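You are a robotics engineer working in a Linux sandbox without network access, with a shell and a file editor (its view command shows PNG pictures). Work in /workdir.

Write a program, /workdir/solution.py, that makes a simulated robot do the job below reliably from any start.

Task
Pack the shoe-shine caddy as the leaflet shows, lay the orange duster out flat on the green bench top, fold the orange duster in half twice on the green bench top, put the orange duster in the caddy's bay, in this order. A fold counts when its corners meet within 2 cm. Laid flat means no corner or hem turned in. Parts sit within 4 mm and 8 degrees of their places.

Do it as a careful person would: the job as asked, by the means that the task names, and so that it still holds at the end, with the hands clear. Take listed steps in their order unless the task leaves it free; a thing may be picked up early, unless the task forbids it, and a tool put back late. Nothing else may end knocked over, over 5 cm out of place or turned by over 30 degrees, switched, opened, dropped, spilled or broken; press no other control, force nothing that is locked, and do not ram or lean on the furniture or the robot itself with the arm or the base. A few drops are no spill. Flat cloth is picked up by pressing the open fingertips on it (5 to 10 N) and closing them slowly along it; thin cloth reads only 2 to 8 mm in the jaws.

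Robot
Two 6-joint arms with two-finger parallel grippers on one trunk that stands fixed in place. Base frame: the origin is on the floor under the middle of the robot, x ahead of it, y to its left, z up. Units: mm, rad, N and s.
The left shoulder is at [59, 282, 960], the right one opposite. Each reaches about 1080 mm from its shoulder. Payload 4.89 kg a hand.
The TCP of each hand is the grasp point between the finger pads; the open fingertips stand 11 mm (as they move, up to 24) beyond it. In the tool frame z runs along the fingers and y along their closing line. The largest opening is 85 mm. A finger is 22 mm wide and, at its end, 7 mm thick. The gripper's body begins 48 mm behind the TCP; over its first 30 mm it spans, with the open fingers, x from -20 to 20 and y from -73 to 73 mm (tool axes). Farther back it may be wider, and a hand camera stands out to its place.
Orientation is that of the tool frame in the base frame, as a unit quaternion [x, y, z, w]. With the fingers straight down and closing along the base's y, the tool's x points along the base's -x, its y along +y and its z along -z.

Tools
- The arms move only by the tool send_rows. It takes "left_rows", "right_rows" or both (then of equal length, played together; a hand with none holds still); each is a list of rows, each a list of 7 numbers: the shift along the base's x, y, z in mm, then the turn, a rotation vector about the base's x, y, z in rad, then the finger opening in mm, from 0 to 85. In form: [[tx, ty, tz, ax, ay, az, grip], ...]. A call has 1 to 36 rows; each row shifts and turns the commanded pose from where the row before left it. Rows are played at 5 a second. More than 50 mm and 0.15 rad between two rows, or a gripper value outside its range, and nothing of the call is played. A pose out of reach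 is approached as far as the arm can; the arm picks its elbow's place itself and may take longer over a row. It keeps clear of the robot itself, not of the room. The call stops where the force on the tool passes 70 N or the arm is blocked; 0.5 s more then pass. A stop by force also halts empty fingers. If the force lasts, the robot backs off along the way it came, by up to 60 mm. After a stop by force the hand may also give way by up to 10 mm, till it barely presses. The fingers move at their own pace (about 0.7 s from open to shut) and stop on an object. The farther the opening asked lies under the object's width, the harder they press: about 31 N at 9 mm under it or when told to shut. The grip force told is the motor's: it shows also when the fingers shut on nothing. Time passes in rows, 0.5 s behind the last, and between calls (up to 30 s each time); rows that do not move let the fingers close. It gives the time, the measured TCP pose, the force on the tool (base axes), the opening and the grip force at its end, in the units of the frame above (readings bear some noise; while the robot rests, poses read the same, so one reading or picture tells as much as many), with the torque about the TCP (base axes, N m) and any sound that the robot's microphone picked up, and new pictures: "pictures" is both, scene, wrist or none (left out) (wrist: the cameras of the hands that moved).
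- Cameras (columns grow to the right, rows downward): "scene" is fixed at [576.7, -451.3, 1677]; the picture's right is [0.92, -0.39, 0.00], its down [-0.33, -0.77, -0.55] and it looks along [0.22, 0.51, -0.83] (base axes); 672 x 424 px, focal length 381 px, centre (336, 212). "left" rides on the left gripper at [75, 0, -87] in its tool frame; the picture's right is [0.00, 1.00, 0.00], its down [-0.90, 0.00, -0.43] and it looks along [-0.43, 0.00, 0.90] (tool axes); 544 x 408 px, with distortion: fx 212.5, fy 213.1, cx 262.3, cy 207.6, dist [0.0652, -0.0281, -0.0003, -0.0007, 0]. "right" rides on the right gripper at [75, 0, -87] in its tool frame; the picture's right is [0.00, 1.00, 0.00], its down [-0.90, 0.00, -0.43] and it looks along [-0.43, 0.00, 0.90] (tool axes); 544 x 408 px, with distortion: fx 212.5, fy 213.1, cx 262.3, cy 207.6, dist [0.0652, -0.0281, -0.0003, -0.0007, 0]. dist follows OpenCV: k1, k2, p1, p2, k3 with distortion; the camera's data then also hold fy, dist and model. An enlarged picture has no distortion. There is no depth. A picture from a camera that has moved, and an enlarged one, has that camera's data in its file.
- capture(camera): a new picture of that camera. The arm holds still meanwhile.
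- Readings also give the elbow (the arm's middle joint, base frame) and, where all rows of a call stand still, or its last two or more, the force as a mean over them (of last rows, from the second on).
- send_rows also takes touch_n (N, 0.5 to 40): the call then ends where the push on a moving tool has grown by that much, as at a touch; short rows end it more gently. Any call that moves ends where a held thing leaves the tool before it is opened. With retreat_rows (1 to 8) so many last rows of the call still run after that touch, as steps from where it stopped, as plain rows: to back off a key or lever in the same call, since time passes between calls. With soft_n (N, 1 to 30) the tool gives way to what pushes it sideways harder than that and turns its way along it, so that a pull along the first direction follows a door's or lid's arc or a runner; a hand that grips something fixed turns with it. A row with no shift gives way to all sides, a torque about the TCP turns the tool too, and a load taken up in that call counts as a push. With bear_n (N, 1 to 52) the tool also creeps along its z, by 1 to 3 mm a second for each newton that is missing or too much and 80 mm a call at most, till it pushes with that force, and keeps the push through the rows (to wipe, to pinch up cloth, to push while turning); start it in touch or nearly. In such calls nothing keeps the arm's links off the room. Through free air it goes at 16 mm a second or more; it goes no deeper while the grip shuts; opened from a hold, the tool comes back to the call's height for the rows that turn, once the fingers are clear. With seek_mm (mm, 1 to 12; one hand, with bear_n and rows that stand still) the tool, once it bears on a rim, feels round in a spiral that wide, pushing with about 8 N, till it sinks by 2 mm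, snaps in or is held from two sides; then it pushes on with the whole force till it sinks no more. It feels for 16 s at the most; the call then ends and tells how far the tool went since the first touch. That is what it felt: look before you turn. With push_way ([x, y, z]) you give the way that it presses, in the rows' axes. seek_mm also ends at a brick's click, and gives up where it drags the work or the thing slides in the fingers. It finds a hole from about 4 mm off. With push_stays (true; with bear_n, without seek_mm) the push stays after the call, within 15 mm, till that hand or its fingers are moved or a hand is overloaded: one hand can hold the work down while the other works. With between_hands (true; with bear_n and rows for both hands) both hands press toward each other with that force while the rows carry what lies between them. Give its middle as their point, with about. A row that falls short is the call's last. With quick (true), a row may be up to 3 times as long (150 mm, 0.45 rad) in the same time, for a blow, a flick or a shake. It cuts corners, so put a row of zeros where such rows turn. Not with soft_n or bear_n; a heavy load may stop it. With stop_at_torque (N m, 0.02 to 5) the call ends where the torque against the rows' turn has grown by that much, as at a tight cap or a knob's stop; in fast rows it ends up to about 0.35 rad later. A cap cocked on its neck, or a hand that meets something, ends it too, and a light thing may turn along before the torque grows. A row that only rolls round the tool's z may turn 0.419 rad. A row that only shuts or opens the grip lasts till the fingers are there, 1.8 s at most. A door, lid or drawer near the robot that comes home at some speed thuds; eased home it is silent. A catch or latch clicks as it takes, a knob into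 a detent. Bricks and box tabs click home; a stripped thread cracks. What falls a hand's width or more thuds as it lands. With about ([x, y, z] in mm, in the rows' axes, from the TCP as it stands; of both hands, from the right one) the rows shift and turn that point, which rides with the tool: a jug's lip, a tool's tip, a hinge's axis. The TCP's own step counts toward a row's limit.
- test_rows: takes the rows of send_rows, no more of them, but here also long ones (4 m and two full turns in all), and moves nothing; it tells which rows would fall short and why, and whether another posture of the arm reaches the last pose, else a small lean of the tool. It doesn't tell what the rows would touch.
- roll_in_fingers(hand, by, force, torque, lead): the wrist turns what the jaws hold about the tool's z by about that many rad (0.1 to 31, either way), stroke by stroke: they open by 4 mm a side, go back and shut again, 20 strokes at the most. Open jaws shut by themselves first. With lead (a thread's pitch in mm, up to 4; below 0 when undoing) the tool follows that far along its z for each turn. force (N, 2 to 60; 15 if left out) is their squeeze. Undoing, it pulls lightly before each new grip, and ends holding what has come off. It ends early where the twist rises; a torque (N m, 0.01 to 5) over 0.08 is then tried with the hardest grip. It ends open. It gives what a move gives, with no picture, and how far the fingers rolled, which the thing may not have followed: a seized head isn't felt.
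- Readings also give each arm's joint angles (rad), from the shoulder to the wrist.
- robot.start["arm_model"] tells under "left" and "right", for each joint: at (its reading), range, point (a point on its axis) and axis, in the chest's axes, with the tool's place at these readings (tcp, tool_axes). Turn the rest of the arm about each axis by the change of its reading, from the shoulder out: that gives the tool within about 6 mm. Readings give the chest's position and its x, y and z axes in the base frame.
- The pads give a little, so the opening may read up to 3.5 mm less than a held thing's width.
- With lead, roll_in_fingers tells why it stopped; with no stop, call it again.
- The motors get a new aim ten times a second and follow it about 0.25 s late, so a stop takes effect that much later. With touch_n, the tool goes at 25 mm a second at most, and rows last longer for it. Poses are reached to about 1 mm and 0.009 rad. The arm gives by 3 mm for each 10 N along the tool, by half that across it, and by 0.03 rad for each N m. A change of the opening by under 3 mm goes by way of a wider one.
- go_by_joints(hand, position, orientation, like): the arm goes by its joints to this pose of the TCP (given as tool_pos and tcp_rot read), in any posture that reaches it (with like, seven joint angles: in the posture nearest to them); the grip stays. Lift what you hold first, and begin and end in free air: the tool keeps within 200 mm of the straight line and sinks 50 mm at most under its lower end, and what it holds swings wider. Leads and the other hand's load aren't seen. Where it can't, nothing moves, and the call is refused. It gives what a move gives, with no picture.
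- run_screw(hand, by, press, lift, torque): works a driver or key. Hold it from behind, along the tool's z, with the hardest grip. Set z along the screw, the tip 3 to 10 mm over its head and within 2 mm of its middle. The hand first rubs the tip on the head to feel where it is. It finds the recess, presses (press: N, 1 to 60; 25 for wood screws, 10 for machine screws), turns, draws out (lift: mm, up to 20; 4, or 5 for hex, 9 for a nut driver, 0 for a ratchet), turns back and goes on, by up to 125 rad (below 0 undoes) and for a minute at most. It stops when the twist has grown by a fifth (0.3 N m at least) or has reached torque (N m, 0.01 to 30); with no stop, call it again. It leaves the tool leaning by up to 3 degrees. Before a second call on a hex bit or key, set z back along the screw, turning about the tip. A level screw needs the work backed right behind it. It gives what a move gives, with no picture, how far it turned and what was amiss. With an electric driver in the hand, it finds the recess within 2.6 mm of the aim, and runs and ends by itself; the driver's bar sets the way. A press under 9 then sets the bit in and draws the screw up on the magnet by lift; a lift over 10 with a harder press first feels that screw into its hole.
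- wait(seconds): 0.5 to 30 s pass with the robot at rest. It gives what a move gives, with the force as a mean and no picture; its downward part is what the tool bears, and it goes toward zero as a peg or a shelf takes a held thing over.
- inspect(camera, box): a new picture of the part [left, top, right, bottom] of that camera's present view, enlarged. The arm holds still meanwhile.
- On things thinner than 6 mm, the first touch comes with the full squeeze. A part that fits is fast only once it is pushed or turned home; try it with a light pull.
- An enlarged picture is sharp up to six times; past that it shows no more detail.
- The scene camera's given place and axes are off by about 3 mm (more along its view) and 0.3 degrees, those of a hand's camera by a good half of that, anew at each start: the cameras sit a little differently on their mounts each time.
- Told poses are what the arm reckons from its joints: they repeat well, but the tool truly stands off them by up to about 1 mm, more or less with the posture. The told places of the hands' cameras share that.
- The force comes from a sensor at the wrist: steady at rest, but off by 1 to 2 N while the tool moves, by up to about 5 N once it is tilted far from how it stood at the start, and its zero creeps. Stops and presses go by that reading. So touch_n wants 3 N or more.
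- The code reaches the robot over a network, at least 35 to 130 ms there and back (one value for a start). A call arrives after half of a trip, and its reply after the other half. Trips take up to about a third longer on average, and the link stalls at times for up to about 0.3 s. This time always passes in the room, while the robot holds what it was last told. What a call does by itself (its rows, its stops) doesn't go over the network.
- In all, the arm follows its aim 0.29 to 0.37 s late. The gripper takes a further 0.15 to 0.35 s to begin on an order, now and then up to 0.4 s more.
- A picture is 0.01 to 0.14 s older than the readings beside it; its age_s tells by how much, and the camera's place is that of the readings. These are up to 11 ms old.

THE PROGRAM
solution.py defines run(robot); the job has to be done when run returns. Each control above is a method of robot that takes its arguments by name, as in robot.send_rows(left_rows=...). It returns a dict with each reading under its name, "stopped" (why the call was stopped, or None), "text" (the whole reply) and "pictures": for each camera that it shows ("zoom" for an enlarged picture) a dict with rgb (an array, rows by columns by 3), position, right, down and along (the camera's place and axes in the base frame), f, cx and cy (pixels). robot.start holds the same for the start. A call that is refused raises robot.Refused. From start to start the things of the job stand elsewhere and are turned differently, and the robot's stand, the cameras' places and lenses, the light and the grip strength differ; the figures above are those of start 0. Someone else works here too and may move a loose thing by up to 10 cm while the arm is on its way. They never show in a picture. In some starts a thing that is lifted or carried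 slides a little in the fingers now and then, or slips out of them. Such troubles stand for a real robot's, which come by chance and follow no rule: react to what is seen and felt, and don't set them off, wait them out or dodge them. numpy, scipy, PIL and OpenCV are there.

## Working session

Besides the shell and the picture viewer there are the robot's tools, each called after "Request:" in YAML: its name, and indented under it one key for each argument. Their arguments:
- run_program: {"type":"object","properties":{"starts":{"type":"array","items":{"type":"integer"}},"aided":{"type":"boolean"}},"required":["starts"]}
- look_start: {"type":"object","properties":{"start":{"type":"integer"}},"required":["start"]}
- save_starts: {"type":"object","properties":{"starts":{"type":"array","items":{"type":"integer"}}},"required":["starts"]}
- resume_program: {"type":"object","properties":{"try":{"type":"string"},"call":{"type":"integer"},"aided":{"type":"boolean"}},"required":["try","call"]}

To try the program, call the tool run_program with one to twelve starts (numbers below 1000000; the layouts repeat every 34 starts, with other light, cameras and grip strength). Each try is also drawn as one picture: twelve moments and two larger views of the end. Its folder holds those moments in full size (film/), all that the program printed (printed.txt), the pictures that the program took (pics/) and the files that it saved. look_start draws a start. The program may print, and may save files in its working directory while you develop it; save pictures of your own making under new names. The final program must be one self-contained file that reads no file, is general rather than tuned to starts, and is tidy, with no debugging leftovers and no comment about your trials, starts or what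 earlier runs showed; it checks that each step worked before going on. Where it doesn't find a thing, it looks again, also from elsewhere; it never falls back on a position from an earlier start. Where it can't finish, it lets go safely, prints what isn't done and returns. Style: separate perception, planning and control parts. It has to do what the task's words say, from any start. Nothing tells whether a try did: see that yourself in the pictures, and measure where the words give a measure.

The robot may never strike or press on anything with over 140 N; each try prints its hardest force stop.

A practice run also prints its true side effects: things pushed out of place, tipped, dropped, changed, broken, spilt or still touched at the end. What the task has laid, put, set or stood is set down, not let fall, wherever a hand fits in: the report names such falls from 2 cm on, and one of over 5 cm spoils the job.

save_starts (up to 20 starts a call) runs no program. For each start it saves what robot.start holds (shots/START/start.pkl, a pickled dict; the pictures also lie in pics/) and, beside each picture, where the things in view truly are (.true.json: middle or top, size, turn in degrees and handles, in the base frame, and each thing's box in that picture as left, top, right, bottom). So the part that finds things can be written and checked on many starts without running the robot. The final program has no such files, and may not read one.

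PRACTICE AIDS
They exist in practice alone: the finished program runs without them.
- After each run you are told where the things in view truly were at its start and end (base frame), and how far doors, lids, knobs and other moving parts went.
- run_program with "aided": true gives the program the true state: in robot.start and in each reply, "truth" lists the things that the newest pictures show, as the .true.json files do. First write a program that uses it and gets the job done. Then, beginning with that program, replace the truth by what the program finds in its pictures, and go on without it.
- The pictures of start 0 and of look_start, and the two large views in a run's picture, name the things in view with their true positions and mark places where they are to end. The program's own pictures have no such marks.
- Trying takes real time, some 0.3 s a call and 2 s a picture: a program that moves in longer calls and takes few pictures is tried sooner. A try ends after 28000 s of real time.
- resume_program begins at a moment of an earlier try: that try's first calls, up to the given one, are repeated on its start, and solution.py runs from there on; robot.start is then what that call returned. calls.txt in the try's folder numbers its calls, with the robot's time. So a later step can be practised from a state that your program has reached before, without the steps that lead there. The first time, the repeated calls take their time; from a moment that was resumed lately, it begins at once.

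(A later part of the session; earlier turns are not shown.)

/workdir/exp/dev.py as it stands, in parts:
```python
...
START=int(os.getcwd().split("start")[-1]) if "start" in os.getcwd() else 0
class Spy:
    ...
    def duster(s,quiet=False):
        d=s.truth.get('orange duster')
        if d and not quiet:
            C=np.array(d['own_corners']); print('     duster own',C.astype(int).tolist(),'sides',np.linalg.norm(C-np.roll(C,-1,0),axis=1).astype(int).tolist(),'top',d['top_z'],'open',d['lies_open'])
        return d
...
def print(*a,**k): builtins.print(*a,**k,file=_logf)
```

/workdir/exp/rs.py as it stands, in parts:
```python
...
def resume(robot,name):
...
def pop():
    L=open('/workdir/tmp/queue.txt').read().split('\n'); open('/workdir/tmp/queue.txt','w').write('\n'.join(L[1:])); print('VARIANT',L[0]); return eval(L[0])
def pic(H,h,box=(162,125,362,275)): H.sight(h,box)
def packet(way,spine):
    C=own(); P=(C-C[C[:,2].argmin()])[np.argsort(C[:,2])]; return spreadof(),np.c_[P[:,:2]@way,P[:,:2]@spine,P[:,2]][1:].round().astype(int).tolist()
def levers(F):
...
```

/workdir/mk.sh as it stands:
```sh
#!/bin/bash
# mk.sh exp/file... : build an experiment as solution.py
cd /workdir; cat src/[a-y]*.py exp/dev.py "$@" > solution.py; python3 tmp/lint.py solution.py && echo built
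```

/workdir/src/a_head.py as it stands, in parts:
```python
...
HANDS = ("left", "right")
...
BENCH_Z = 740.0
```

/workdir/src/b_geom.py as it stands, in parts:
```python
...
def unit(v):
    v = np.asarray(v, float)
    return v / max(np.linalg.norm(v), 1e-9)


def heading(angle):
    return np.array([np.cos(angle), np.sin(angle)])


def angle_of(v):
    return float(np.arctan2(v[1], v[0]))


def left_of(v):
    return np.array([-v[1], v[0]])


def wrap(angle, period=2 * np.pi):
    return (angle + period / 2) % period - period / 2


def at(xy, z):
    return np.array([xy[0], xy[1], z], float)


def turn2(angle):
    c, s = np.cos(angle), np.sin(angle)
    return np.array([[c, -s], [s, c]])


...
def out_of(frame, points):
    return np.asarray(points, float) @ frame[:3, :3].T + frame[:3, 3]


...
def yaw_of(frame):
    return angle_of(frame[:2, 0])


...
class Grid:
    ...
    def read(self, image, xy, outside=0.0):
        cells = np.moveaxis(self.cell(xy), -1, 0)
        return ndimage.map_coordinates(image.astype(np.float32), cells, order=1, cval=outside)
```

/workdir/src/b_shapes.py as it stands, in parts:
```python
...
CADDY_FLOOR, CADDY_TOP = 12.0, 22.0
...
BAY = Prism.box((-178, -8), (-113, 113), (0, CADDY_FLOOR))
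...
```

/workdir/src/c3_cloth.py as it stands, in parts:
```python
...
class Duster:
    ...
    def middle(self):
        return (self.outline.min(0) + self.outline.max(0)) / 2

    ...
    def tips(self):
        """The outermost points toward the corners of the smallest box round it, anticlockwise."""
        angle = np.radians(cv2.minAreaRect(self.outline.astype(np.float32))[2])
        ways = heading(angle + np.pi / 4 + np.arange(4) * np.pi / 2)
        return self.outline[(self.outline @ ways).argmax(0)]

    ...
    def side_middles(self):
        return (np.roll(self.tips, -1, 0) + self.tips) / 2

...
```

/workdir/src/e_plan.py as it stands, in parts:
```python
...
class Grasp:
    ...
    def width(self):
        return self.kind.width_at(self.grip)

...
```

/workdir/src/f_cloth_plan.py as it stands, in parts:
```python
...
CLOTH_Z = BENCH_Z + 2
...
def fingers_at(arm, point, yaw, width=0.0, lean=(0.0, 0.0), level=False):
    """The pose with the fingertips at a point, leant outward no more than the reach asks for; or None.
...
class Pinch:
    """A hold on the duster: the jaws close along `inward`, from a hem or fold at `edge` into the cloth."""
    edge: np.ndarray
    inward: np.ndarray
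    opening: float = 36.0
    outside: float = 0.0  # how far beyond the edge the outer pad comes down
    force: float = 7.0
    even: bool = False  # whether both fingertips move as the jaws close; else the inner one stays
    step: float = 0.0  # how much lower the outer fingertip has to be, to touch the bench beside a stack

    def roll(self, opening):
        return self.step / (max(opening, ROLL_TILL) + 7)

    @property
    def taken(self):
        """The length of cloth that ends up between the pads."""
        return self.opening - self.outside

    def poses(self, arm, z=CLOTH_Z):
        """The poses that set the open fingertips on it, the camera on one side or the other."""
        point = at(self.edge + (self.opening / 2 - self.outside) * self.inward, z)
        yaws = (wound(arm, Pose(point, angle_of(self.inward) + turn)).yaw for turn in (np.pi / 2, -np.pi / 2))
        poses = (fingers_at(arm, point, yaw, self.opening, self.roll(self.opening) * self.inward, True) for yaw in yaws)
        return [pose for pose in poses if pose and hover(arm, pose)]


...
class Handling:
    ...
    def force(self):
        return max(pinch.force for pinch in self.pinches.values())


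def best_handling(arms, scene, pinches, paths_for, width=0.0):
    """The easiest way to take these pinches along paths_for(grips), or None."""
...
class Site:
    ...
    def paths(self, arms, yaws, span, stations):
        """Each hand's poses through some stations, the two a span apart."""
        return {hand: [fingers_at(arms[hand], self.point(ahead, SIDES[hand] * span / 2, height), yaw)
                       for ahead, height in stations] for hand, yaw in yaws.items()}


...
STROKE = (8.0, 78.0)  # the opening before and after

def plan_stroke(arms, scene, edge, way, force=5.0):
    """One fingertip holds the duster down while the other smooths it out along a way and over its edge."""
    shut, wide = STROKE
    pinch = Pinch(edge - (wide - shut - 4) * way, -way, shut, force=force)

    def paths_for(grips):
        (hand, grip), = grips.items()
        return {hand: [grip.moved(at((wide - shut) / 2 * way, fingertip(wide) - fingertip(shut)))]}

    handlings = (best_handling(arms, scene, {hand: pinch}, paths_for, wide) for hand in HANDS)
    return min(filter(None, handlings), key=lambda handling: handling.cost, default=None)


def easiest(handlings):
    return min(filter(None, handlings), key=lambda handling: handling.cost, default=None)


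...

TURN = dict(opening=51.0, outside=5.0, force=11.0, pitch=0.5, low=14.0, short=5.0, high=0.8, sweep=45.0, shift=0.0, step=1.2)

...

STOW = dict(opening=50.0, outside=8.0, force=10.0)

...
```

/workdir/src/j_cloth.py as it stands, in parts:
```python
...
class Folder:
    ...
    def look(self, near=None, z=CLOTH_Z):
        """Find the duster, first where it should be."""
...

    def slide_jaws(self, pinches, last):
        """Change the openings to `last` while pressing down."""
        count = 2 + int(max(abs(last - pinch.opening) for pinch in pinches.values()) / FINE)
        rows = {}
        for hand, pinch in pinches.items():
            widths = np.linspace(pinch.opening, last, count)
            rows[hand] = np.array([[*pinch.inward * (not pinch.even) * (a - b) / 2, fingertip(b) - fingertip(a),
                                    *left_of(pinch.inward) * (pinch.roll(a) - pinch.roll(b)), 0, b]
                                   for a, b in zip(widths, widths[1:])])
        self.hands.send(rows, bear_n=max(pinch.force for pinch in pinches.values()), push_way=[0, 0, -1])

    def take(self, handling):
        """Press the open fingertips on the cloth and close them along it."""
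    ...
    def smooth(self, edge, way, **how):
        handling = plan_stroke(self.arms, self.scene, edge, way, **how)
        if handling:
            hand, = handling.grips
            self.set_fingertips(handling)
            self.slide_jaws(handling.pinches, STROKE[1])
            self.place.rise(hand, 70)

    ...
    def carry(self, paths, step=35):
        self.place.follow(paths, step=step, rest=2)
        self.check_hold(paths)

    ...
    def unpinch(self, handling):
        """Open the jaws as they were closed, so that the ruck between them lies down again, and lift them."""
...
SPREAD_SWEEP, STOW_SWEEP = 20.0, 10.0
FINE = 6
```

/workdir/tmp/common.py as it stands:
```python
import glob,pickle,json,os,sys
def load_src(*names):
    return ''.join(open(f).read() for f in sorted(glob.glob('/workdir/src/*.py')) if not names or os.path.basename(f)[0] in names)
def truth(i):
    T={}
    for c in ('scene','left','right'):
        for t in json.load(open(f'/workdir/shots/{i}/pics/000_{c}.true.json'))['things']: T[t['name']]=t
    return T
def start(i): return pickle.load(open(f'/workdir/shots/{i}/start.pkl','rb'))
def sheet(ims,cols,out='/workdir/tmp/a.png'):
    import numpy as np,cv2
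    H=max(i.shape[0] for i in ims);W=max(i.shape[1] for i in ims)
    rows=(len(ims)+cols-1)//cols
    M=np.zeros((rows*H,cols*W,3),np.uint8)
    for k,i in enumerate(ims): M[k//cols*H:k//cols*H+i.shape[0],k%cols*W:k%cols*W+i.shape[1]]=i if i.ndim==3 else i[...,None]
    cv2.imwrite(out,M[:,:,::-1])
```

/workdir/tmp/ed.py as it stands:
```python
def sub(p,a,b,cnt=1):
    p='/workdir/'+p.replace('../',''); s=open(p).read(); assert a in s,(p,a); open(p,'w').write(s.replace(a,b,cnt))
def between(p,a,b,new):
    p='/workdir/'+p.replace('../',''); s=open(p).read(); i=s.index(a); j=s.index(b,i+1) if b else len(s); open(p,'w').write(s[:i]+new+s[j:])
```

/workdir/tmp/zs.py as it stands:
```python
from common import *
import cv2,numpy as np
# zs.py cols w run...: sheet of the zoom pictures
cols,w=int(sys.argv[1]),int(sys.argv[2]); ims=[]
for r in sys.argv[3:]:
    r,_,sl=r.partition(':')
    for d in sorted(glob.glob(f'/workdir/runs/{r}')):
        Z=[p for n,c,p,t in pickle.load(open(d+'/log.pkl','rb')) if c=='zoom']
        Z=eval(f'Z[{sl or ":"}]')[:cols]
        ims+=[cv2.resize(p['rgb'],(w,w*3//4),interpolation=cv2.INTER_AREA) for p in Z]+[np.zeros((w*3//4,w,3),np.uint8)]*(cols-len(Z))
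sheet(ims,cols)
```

Request:
resume_program:
  try: "026_start2"
  call: 95
  aided: true

```text
start 2: the program ran to its end; ended at 251 s after 11 calls; force stops 0; side effects: shine cloth is still touched; picture: runs/047_start2/film.png
truly, at the start (base frame, mm): black wax tin middle [794.0, -361.0, 753.0], turned -137.0 degrees; brown wax tin middle [656.0, -253.0, 753.0], turned -10.0 degrees; cream wax tin middle [1048.0, -280.0, 753.0], turned -107.0 degrees; black dauber middle [892.0, -260.0, 768.0], turned 122.0 degrees; brown dauber middle [695.0, -320.0, 768.0], turned 143.0 degrees; cream dauber middle [676.0, -435.0, 768.0], turned 160.0 degrees; blue cream pot middle [750.0, -489.0, 763.0], turned -116.0 degrees; red cream pot middle [625.0, -330.0, 763.0], turned 87.0 degrees; black buffing brush middle [774.0, -265.0, 758.0], turned 3.0 degrees; brown buffing brush middle [920.0, -412.0, 758.0], turned 37.0 degrees; orange duster middle [789.0, 240.0, 755.0], its own corners [[868.0, 308.0, 745.0], [863.0, 229.0, 741.0], [800.0, 120.0, 774.0], [672.0, 299.0, 745.0]], 37% lying open; green bench top top [930.0, 100.0, 740.0], turned -90.0 degrees; caddy's bay top [702.0, -10.0, 752.0], turned -90.0 degrees; shoe-shine caddy middle [795.0, -10.0, 758.0], turned -90.0 degrees
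truly, at the end (base frame, mm): black wax tin middle [794.0, -361.0, 753.0], turned -137.0 degrees; brown wax tin middle [656.0, -253.0, 753.0], turned -10.0 degrees; cream wax tin middle [1048.0, -280.0, 753.0], turned -107.0 degrees; black dauber middle [892.0, -260.0, 768.0], turned 122.0 degrees; brown dauber middle [695.0, -320.0, 768.0], turned 143.0 degrees; cream dauber middle [676.0, -435.0, 768.0], turned 160.0 degrees; blue cream pot middle [750.0, -489.0, 763.0], turned -116.0 degrees; red cream pot middle [625.0, -330.0, 763.0], turned 87.0 degrees; black buffing brush middle [774.0, -265.0, 758.0], turned 3.0 degrees; brown buffing brush middle [920.0, -412.0, 758.0], turned 37.0 degrees; orange duster middle [819.0, 338.0, 753.0], its own corners [[915.0, 406.0, 796.0], [820.0, 203.0, 747.0], [813.0, 196.0, 741.0], [909.0, 403.0, 794.0]], 41% lying open; green bench top top [930.0, 100.0, 740.0], turned -90.0 degrees; caddy's bay top [702.0, -10.0, 752.0], turned -90.0 degrees; shoe-shine caddy middle [795.0, -10.0, 758.0], turned -90.0 degrees
```

Request:
resume_program:
  try: "026_start2"
  call: 95
  aided: true

```text
start 2: the program ran to its end; ended at 251 s after 11 calls; force stops 0; side effects: shine cloth is still touched; picture: runs/048_start2/film.png
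truly, at the start (base frame, mm): black wax tin middle [794.0, -361.0, 753.0], turned -137.0 degrees; brown wax tin middle [656.0, -253.0, 753.0], turned -10.0 degrees; cream wax tin middle [1048.0, -280.0, 753.0], turned -107.0 degrees; black dauber middle [892.0, -260.0, 768.0], turned 122.0 degrees; brown dauber middle [695.0, -320.0, 768.0], turned 143.0 degrees; cream dauber middle [676.0, -435.0, 768.0], turned 160.0 degrees; blue cream pot middle [750.0, -489.0, 763.0], turned -116.0 degrees; red cream pot middle [625.0, -330.0, 763.0], turned 87.0 degrees; black buffing brush middle [774.0, -265.0, 758.0], turned 3.0 degrees; brown buffing brush middle [920.0, -412.0, 758.0], turned 37.0 degrees; orange duster middle [789.0, 240.0, 755.0], its own corners [[868.0, 308.0, 745.0], [863.0, 229.0, 741.0], [800.0, 120.0, 774.0], [672.0, 299.0, 745.0]], 37% lying open; green bench top top [930.0, 100.0, 740.0], turned -90.0 degrees; caddy's bay top [702.0, -10.0, 752.0], turned -90.0 degrees; shoe-shine caddy middle [795.0, -10.0, 758.0], turned -90.0 degrees
truly, at the end (base frame, mm): black wax tin middle [794.0, -361.0, 753.0], turned -137.0 degrees; brown wax tin middle [656.0, -253.0, 753.0], turned -10.0 degrees; cream wax tin middle [1048.0, -280.0, 753.0], turned -107.0 degrees; black dauber middle [892.0, -260.0, 768.0], turned 122.0 degrees; brown dauber middle [695.0, -320.0, 768.0], turned 143.0 degrees; cream dauber middle [676.0, -435.0, 768.0], turned 160.0 degrees; blue cream pot middle [750.0, -489.0, 763.0], turned -116.0 degrees; red cream pot middle [625.0, -330.0, 763.0], turned 87.0 degrees; black buffing brush middle [774.0, -265.0, 758.0], turned 3.0 degrees; brown buffing brush middle [920.0, -412.0, 758.0], turned 37.0 degrees; orange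 duster middle [818.0, 333.0, 753.0], its own corners [[908.0, 404.0, 792.0], [816.0, 197.0, 747.0], [811.0, 192.0, 741.0], [903.0, 408.0, 793.0]], 41% lying open; green bench top top [930.0, 100.0, 740.0], turned -90.0 degrees; caddy's bay top [702.0, -10.0, 752.0], turned -90.0 degrees; shoe-shine caddy middle [795.0, -10.0, 758.0], turned -90.0 degrees
```

Request:
resume_program:
  try: "026_start2"
  call: 95
  aided: true

```text
start 2: the program ran to its end; ended at 283 s after 31 calls; force stops 0; side effects: none; picture: runs/049_start2/film.png
truly, at the start (base frame, mm): black wax tin middle [794.0, -361.0, 753.0], turned -137.0 degrees; brown wax tin middle [656.0, -253.0, 753.0], turned -10.0 degrees; cream wax tin middle [1048.0, -280.0, 753.0], turned -107.0 degrees; black dauber middle [892.0, -260.0, 768.0], turned 122.0 degrees; brown dauber middle [695.0, -320.0, 768.0], turned 143.0 degrees; cream dauber middle [676.0, -435.0, 768.0], turned 160.0 degrees; blue cream pot middle [750.0, -489.0, 763.0], turned -116.0 degrees; red cream pot middle [625.0, -330.0, 763.0], turned 87.0 degrees; black buffing brush middle [774.0, -265.0, 758.0], turned 3.0 degrees; brown buffing brush middle [920.0, -412.0, 758.0], turned 37.0 degrees; orange duster middle [789.0, 240.0, 755.0], its own corners [[868.0, 308.0, 745.0], [863.0, 229.0, 741.0], [800.0, 120.0, 774.0], [672.0, 299.0, 745.0]], 37% lying open; green bench top top [930.0, 100.0, 740.0], turned -90.0 degrees; caddy's bay top [702.0, -10.0, 752.0], turned -90.0 degrees; shoe-shine caddy middle [795.0, -10.0, 758.0], turned -90.0 degrees
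truly, at the end (base frame, mm): black wax tin middle [794.0, -361.0, 753.0], turned -137.0 degrees; brown wax tin middle [656.0, -253.0, 753.0], turned -10.0 degrees; cream wax tin middle [1048.0, -280.0, 753.0], turned -107.0 degrees; black dauber middle [892.0, -260.0, 768.0], turned 122.0 degrees; brown dauber middle [695.0, -320.0, 768.0], turned 143.0 degrees; cream dauber middle [676.0, -435.0, 768.0], turned 160.0 degrees; blue cream pot middle [750.0, -489.0, 763.0], turned -116.0 degrees; red cream pot middle [625.0, -330.0, 763.0], turned 87.0 degrees; black buffing brush middle [774.0, -265.0, 758.0], turned 3.0 degrees; brown buffing brush middle [920.0, -412.0, 758.0], turned 37.0 degrees; orange duster middle [826.0, 353.0, 745.0], its own corners [[933.0, 406.0, 742.0], [814.0, 212.0, 759.0], [806.0, 211.0, 743.0], [942.0, 440.0, 750.0]], 48% lying open; green bench top top [930.0, 100.0, 740.0], turned -90.0 degrees; caddy's bay top [702.0, -10.0, 752.0], turned -90.0 degrees; shoe-shine caddy middle [795.0, -10.0, 758.0], turned -90.0 degrees; leaflet middle [1124.0, 19.0, 873.0], turned -98.0 degrees
```

```bash
cd /workdir; cat runs/0{46,47,48,49}_start2/dev.txt | grep -v "^real\|seen share\|pinched"; python3 tmp/zs.py 4 300 046_start2:1: 047_start2:1: 048_start2:1: 049_start2:1:
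```

```text
VARIANT dict(opening=56,force=11,step=1.2,fine=3.6)
levers ['19@12N', '24@11N', '15@13N']
[9 247] closed w8.8 g20 F12
  END 1 lifted 5.6
levers ['-0@12N', '14@11N', '14@12N']
[23 266] closed w8.0 g20 F12
  END 0 lifted 5.6
VARIANT dict(opening=56,force=24,step=1.2,fine=3.6)
levers ['10@21N', '3@24N', '13@24N']
[9 249] closed w11.2 g19 F25
GAVE UP a hand fell short of its goal
VARIANT dict(opening=64,force=24,step=1.6,fine=3.6)
levers ['-2@20N', '1@23N', '7@22N']
[9 249] closed w13.2 g20 F23
GAVE UP a hand fell short of its goal
VARIANT dict(opening=51,force=24,step=0.3,fine=3.6)
levers ['18@20N', '5@23N', '8@24N']
[9 251] closed w14.0 g10 F24
[10 253] closed w7.2 g16 F22
  END 1 lifted 3.6
levers ['5@22N', '-0@23N', '1@23N']
[24 276] closed w4.0 g20 F25
  END 0 lifted 3.2
```

View /workdir/tmp/a.png

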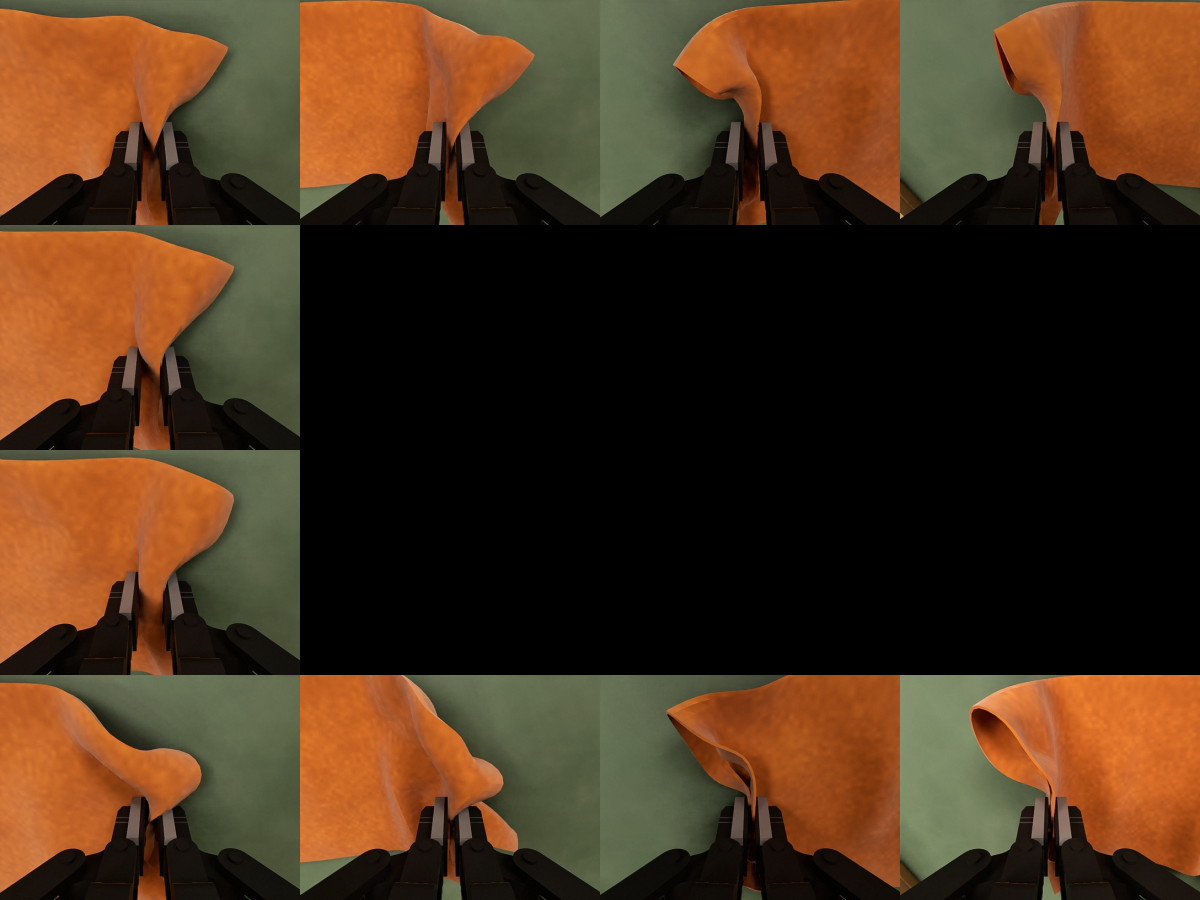

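```bash
cd /workdir/tmp; python3 - <<'E'
from ed import *
sub('src/f_cloth_plan.py','TURN = dict(opening=51.0, outside=5.0, force=11.0, pitch=0.5, low=14.0, short=5.0, high=0.8, sweep=45.0, shift=0.0, step=1.2)','TURN = dict(opening=57.0, outside=5.0, force=13.0, pitch=0.8, low=14.0, short=5.0, high=0.85, sweep=0.0, shift=12.0, step=1.4)')
s=open('/workdir/src/f_cloth_plan.py').read(); i=s.index('STOW = dict(')
open('/workdir/src/f_cloth_plan.py','w').write(s[:i]+'''STOW = dict(opening=62.0, outside=6.0, force=14.0, step=4.0)


def plan_stow(arms, scene, duster, outward, shift):
    """Take the folded duster by its side that lies toward `outward`, and draw it out in the bay."""
    side = (duster.side_middles @ outward).argmax()
    inward = left_of(unit(duster.tips[(side + 1) % 4] - duster.tips[side]))
    pinch = Pinch(duster.side_middles[side] + shift, inward, **STOW)
    end = 62 - pinch.taken

    def handling(hand, sense):
        turn = wrap(yaw_of(scene.caddy) - sense * np.pi / 2 - angle_of(inward))
        aside = (turn2(turn) @ shift) @ heading(yaw_of(scene.caddy))
        draw = ((end - 45, 170), (end - 45, CADDY_FLOOR + 70), (end - 22, CADDY_FLOOR + 36), (end, CADDY_FLOOR + 9))
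        points = [out_of(scene.caddy, (BAY.middle[0] + aside, sense * y, z)) for y, z in draw]
        lift = [at(pinch.edge + (pinch.taken + ahead) * inward, BENCH_Z + z) for ahead, z in ((5, 30), (25, 90), (25, 170))]
        stations = [(point, 0) for point in lift] + [((lift[-1] + points[0]) / 2, 0.5)] + [(point, 1) for point in points]
        return best_handling(arms, scene, {hand: pinch}, lambda grips: {
            hand: [fingers_at(arms[hand], point, grips[hand].yaw + share * turn) for point, share in stations]})

    return easiest(handling(hand, sense) for hand in HANDS for sense in (1, -1))
''')
sub('src/j_cloth.py',"count = 2 + int(max(abs(last - pinch.opening) for pinch in pinches.values()) / FINE)","count = 1 + int(min(abs(last - pinch.opening) for pinch in pinches.values()) / 3.3)")
sub('src/j_cloth.py',"\nFINE = 6","")
E
cd /workdir; cat > exp/x1.py <<'E'
def experiment(robot):
    F=resume(robot,f'024_start{START}'); H=F.hands; V=pop(); spine=unit(np.array([-.88,.48])); way=unit(np.array([.48,.88]))
    side=V.pop('side'); sh=V.pop('shift',0); STOW.update(V)
    out,to=dict(A=(-way,spine),B=(spine,-way),C=(-spine,way),D=(way,-spine))[side]
    d=F.look(np.array([870.,410.])); levers(F)
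    hd=plan_stow(F.arms,F.scene,d,out,sh*to); (h,p),=hd.pinches.items()
    F.take(hd); pic(H,h,(122,110,402,320)); F.carry({h:hd.paths[h][:3]},step=25); print('lifted',h,H.width(h)); pic(H,h,(122,110,402,320))
    F.carry({h:hd.paths[h][3:]},step=25); print('laid',H.width(h),H.force(h))
    P=hd.paths[h]; w=unit((P[-1].pos-P[-3].pos)[:2]); hd.pinches[h]=replace(p,inward=-w); F.unpinch(hd)
    F.look(out_of(F.scene.caddy,at(BAY.middle,0))[:2],758); print('STOWED',*packet(w,left_of(w)))
E
cat > tmp/queue.txt <<'E'
dict(side='A')
dict(side='B')
dict(side='D',shift=15)
dict(side='C',shift=15)
E
./mk.sh exp/c0.py exp/rs.py exp/x1.py; tail -1 runs/042_start2/calls.txt
```

```text
built
126 298.0 s inspect
```

Request:
resume_program:
  try: "042_start2"
  call: 126
  aided: true

```text
start 2: the program ran to its end; ended at 336 s after 19 calls; force stops 0; side effects: none; picture: runs/050_start2/film.png
truly, at the start (base frame, mm): black wax tin middle [794.0, -361.0, 753.0], turned -137.0 degrees; brown wax tin middle [656.0, -253.0, 753.0], turned -10.0 degrees; cream wax tin middle [1048.0, -280.0, 753.0], turned -107.0 degrees; black dauber middle [892.0, -260.0, 768.0], turned 122.0 degrees; brown dauber middle [695.0, -320.0, 768.0], turned 143.0 degrees; cream dauber middle [676.0, -435.0, 768.0], turned 160.0 degrees; blue cream pot middle [750.0, -489.0, 763.0], turned -116.0 degrees; red cream pot middle [625.0, -330.0, 763.0], turned 87.0 degrees; black buffing brush middle [774.0, -265.0, 758.0], turned 3.0 degrees; brown buffing brush middle [920.0, -412.0, 758.0], turned 37.0 degrees; orange duster middle [789.0, 240.0, 755.0], its own corners [[868.0, 308.0, 745.0], [863.0, 229.0, 741.0], [800.0, 120.0, 774.0], [672.0, 299.0, 745.0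]], 37% lying open; green bench top top [930.0, 100.0, 740.0], turned -90.0 degrees; caddy's bay top [702.0, -10.0, 752.0], turned -90.0 degrees; shoe-shine caddy middle [795.0, -10.0, 758.0], turned -90.0 degrees
truly, at the end (base frame, mm): black wax tin middle [794.0, -361.0, 753.0], turned -137.0 degrees; brown wax tin middle [656.0, -253.0, 753.0], turned -10.0 degrees; cream wax tin middle [1048.0, -280.0, 753.0], turned -107.0 degrees; black dauber middle [892.0, -260.0, 768.0], turned 122.0 degrees; brown dauber middle [695.0, -320.0, 768.0], turned 143.0 degrees; cream dauber middle [676.0, -435.0, 768.0], turned 160.0 degrees; blue cream pot middle [750.0, -489.0, 763.0], turned -116.0 degrees; red cream pot middle [625.0, -330.0, 763.0], turned 87.0 degrees; black buffing brush middle [774.0, -265.0, 758.0], turned 3.0 degrees; brown buffing brush middle [920.0, -412.0, 758.0], turned 37.0 degrees; orange duster middle [702.0, -10.0, 764.0], its own corners [[768.0, 9.0, 753.0], [767.0, 26.0, 753.0], [770.0, 26.0, 754.0], [762.0, -5.0, 753.0]], 21% lying open; green bench top top [930.0, 100.0, 740.0], turned -90.0 degrees; caddy's bay top [702.0, -10.0, 752.0], turned -90.0 degrees; shoe-shine caddy middle [795.0, -10.0, 758.0], turned -90.0 degrees
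```

Request:
resume_program:
  try: "042_start2"
  call: 126
  aided: true

```text
start 2: the program ran to its end; ended at 338 s after 19 calls; force stops 0; side effects: none; picture: runs/051_start2/film.png
truly, at the start (base frame, mm): black wax tin middle [794.0, -361.0, 753.0], turned -137.0 degrees; brown wax tin middle [656.0, -253.0, 753.0], turned -10.0 degrees; cream wax tin middle [1048.0, -280.0, 753.0], turned -107.0 degrees; black dauber middle [892.0, -260.0, 768.0], turned 122.0 degrees; brown dauber middle [695.0, -320.0, 768.0], turned 143.0 degrees; cream dauber middle [676.0, -435.0, 768.0], turned 160.0 degrees; blue cream pot middle [750.0, -489.0, 763.0], turned -116.0 degrees; red cream pot middle [625.0, -330.0, 763.0], turned 87.0 degrees; black buffing brush middle [774.0, -265.0, 758.0], turned 3.0 degrees; brown buffing brush middle [920.0, -412.0, 758.0], turned 37.0 degrees; orange duster middle [789.0, 240.0, 755.0], its own corners [[868.0, 308.0, 745.0], [863.0, 229.0, 741.0], [800.0, 120.0, 774.0], [672.0, 299.0, 745.0]], 37% lying open; green bench top top [930.0, 100.0, 740.0], turned -90.0 degrees; caddy's bay top [702.0, -10.0, 752.0], turned -90.0 degrees; shoe-shine caddy middle [795.0, -10.0, 758.0], turned -90.0 degrees
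truly, at the end (base frame, mm): black wax tin middle [794.0, -361.0, 753.0], turned -137.0 degrees; brown wax tin middle [656.0, -253.0, 753.0], turned -10.0 degrees; cream wax tin middle [1048.0, -280.0, 753.0], turned -107.0 degrees; black dauber middle [892.0, -260.0, 768.0], turned 122.0 degrees; brown dauber middle [695.0, -320.0, 768.0], turned 143.0 degrees; cream dauber middle [676.0, -435.0, 768.0], turned 160.0 degrees; blue cream pot middle [750.0, -489.0, 763.0], turned -116.0 degrees; red cream pot middle [625.0, -330.0, 763.0], turned 87.0 degrees; black buffing brush middle [774.0, -265.0, 758.0], turned 3.0 degrees; brown buffing brush middle [920.0, -412.0, 758.0], turned 37.0 degrees; orange duster middle [699.0, -29.0, 764.0], its own corners [[763.0, -53.0, 753.0], [757.0, -82.0, 753.0], [764.0, -79.0, 775.0], [746.0, -31.0, 753.0]], 21% lying open; green bench top top [930.0, 100.0, 740.0], turned -90.0 degrees; caddy's bay top [702.0, -10.0, 752.0], turned -90.0 degrees; shoe-shine caddy middle [795.0, -10.0, 758.0], turned -90.0 degrees
```

Request:
resume_program:
  try: "042_start2"
  call: 126
  aided: true

```text
start 2: the program ran to its end; ended at 340 s after 20 calls; force stops 0; side effects: none; picture: runs/052_start2/film.png
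truly, at the start (base frame, mm): black wax tin middle [794.0, -361.0, 753.0], turned -137.0 degrees; brown wax tin middle [656.0, -253.0, 753.0], turned -10.0 degrees; cream wax tin middle [1048.0, -280.0, 753.0], turned -107.0 degrees; black dauber middle [892.0, -260.0, 768.0], turned 122.0 degrees; brown dauber middle [695.0, -320.0, 768.0], turned 143.0 degrees; cream dauber middle [676.0, -435.0, 768.0], turned 160.0 degrees; blue cream pot middle [750.0, -489.0, 763.0], turned -116.0 degrees; red cream pot middle [625.0, -330.0, 763.0], turned 87.0 degrees; black buffing brush middle [774.0, -265.0, 758.0], turned 3.0 degrees; brown buffing brush middle [920.0, -412.0, 758.0], turned 37.0 degrees; orange duster middle [789.0, 240.0, 755.0], its own corners [[868.0, 308.0, 745.0], [863.0, 229.0, 741.0], [800.0, 120.0, 774.0], [672.0, 299.0, 745.0]], 37% lying open; green bench top top [930.0, 100.0, 740.0], turned -90.0 degrees; caddy's bay top [702.0, -10.0, 752.0], turned -90.0 degrees; shoe-shine caddy middle [795.0, -10.0, 758.0], turned -90.0 degrees
truly, at the end (base frame, mm): black wax tin middle [794.0, -361.0, 753.0], turned -137.0 degrees; brown wax tin middle [656.0, -253.0, 753.0], turned -10.0 degrees; cream wax tin middle [1048.0, -280.0, 753.0], turned -107.0 degrees; black dauber middle [892.0, -260.0, 768.0], turned 122.0 degrees; brown dauber middle [695.0, -320.0, 768.0], turned 143.0 degrees; cream dauber middle [676.0, -435.0, 768.0], turned 160.0 degrees; blue cream pot middle [750.0, -489.0, 763.0], turned -116.0 degrees; red cream pot middle [625.0, -330.0, 763.0], turned 87.0 degrees; black buffing brush middle [774.0, -265.0, 758.0], turned 3.0 degrees; brown buffing brush middle [920.0, -412.0, 758.0], turned 37.0 degrees; orange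 duster middle [705.0, -13.0, 762.0], its own corners [[767.0, 41.0, 755.0], [761.0, 45.0, 766.0], [764.0, 40.0, 775.0], [761.0, 34.0, 753.0]], 22% lying open; green bench top top [930.0, 100.0, 740.0], turned -90.0 degrees; caddy's bay top [702.0, -10.0, 752.0], turned -90.0 degrees; shoe-shine caddy middle [795.0, -10.0, 758.0], turned -90.0 degrees
```

Request:
resume_program:
  try: "042_start2"
  call: 126
  aided: true

```text
start 2: the program ran to its end; ended at 338 s after 19 calls; force stops 0; side effects: none; picture: runs/053_start2/film.png
truly, at the start (base frame, mm): black wax tin middle [794.0, -361.0, 753.0], turned -137.0 degrees; brown wax tin middle [656.0, -253.0, 753.0], turned -10.0 degrees; cream wax tin middle [1048.0, -280.0, 753.0], turned -107.0 degrees; black dauber middle [892.0, -260.0, 768.0], turned 122.0 degrees; brown dauber middle [695.0, -320.0, 768.0], turned 143.0 degrees; cream dauber middle [676.0, -435.0, 768.0], turned 160.0 degrees; blue cream pot middle [750.0, -489.0, 763.0], turned -116.0 degrees; red cream pot middle [625.0, -330.0, 763.0], turned 87.0 degrees; black buffing brush middle [774.0, -265.0, 758.0], turned 3.0 degrees; brown buffing brush middle [920.0, -412.0, 758.0], turned 37.0 degrees; orange duster middle [789.0, 240.0, 755.0], its own corners [[868.0, 308.0, 745.0], [863.0, 229.0, 741.0], [800.0, 120.0, 774.0], [672.0, 299.0, 745.0]], 37% lying open; green bench top top [930.0, 100.0, 740.0], turned -90.0 degrees; caddy's bay top [702.0, -10.0, 752.0], turned -90.0 degrees; shoe-shine caddy middle [795.0, -10.0, 758.0], turned -90.0 degrees
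truly, at the end (base frame, mm): black wax tin middle [794.0, -361.0, 753.0], turned -137.0 degrees; brown wax tin middle [656.0, -253.0, 753.0], turned -10.0 degrees; cream wax tin middle [1048.0, -280.0, 753.0], turned -107.0 degrees; black dauber middle [892.0, -260.0, 768.0], turned 122.0 degrees; brown dauber middle [695.0, -320.0, 768.0], turned 143.0 degrees; cream dauber middle [676.0, -435.0, 768.0], turned 160.0 degrees; blue cream pot middle [750.0, -489.0, 763.0], turned -116.0 degrees; red cream pot middle [625.0, -330.0, 763.0], turned 87.0 degrees; black buffing brush middle [774.0, -265.0, 758.0], turned 3.0 degrees; brown buffing brush middle [920.0, -412.0, 758.0], turned 37.0 degrees; orange duster middle [704.0, 1.0, 766.0], its own corners [[766.0, -42.0, 763.0], [756.0, -54.0, 771.0], [756.0, -56.0, 779.0], [740.0, -55.0, 757.0]], 20% lying open; green bench top top [930.0, 100.0, 740.0], turned -90.0 degrees; caddy's bay top [702.0, -10.0, 752.0], turned -90.0 degrees; shoe-shine caddy middle [795.0, -10.0, 758.0], turned -90.0 degrees
```

```bash
cd /workdir; cat runs/0{50,51,52,53}_start2/dev.txt | grep -v "^real\|seen share\|pinched"; python3 tmp/zs.py 3 330 050_start2:1: 051_start2:1: 052_start2:1: 053_start2:1:
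```

```text
VARIANT dict(side='A')
levers ['-13@13N', '1@11N', '9@13N']
[9 314] closed w14.4 g16 F13
lifted left 13.6
laid 13.6 [ 0.2 -0.3  1.6]
STOWED corner spread 32 [[-17, -1, 0], [14, -6, 0], [-17, 2, 1]]
VARIANT dict(side='B')
levers ['-25@14N', '-21@14N', '9@13N']
[9 315] closed w12.4 g18 F14
lifted left 10.8
laid 7.6 [ 0.  -0.7  0.4]
STOWED corner spread 56 [[-29, 6, 0], [22, 17, 0], [-26, -1, 22]]
VARIANT dict(side='D',shift=15)
levers ['5@14N', '1@14N', '13@16N']
[9 316] closed w13.2 g12 F16
[10 317] closed w12.0 g19 F15
lifted left 6.8
laid 6.8 [ 0.3 -1.1  1.9]
STOWED corner spread 23 [[7, -6, 2], [11, 0, 13], [6, -3, 22]]
VARIANT dict(side='C',shift=15)
levers ['9@14N', '-5@16N', '17@14N']
[9 316] closed w14.4 g12 F14
lifted left 10.0
laid 8.8 [0.2 0.1 1.7]
STOWED corner spread 30 [[-13, 26, 6], [-1, 16, 14], [1, 16, 22]]
```

View /workdir/tmp/a.png

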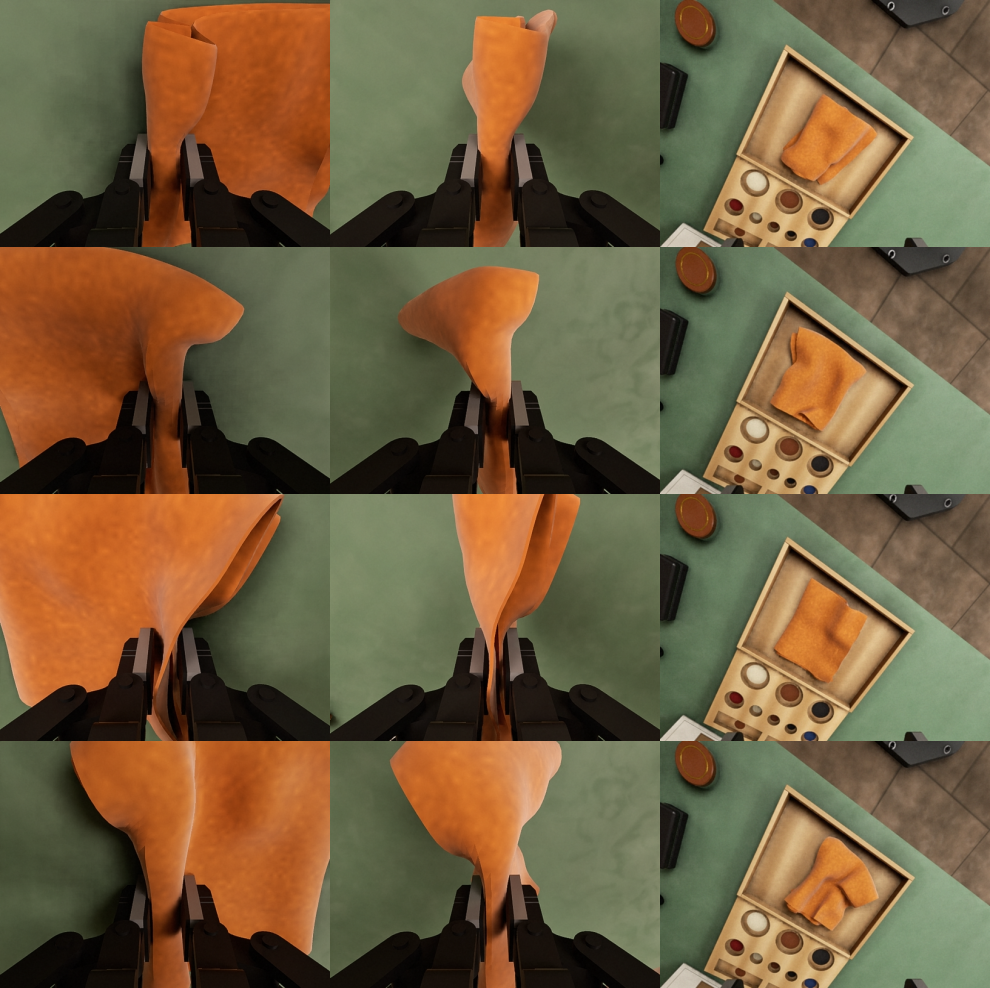

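```bash
cd /workdir/tmp; python3 - <<'E'
from ed import *
sub('src/f_cloth_plan.py','''to touch the bench beside a stack
''','''to touch the bench beside a stack
    z: float = CLOTH_Z
''')
sub('src/f_cloth_plan.py','def poses(self, arm, z=CLOTH_Z):','def poses(self, arm):')
sub('src/f_cloth_plan.py','* self.inward, z)','* self.inward, self.z)')
sub('src/f_cloth_plan.py','def plan_stroke(arms, scene, edge, way, force=5.0):','def plan_stroke(arms, scene, edge, way, force=5.0, z=CLOTH_Z):')
sub('src/f_cloth_plan.py','-way, shut, force=force)','-way, shut, force=force, z=z)')
sub('src/j_cloth.py','''            self.slide_jaws(handling.pinches, STROKE[1])''','''            self.slide_jaws(handling.pinches, STROKE[1], 8)''')
sub('src/j_cloth.py','def slide_jaws(self, pinches, last):','def slide_jaws(self, pinches, last, step=3.3):')
sub('src/j_cloth.py','pinches.values()) / 3.3)','pinches.values()) / step)')
E
cd /workdir; grep -n "BAY" src/b_shapes.py src/c*.py src/e_plan.py; cat >> exp/x1.py <<'E'
    cn=turn2(wrap(angle_of(w)-angle_of(out)))@to; m=out_of(F.scene.caddy,at(BAY.middle,0))[:2]
    for a in (sh,52):
        F.smooth(m+66*w+a*cn,w,z=757,force=8); F.look(m,758); print('SMOOTH',*packet(w,cn))
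E
sed -i 's/ levers(F)$//; s/;$//' exp/x1.py; sed -i 's/F.take(hd); pic(H,h,(122,110,402,320)); F.carry/F.take(hd); F.carry/' exp/x1.py
cat > tmp/queue.txt <<'E'
dict(side='D',shift=15)
dict(side='D',shift=0,opening=58)
dict(side='D',shift=-22)
dict(side='D',shift=35,opening=50)
E
./mk.sh exp/c0.py exp/rs.py exp/x1.py
```

```text
src/b_shapes.py:67:BAY_BLOCK = Prism.box((-185, -1), (-120, 120), (0, 36))
src/b_shapes.py:68:BAY = Prism.box((-178, -8), (-113, 113), (0, CADDY_FLOOR))
src/b_shapes.py:69:BAY_WALLS = tuple(Prism.box(xs, ys, (0, 36)) for xs, ys in (
src/c2_things.py:48:            things += [(self.caddy, piece) for piece in (HOLE_BLOCK, BAY, *BAY_WALLS)]
src/c2_things.py:140:                                 (HOLE_BLOCK, BAY_BLOCK), hole_rims(), reaches)
src/c2_things.py:151:                                 (HOLE_BLOCK, BAY_BLOCK), hole_rims(), (6.0, 4.0, 2.5, 1.5, 1.5))
src/c3_cloth.py:126:        if piece not in (BAY, *BAY_WALLS):
src/e_plan.py:312:        in_bay = [out_of(scene.caddy, at(BAY.middle, CADDY_FLOOR) + (0, y, 0)) for y in (0, -35, 35)]
built
```

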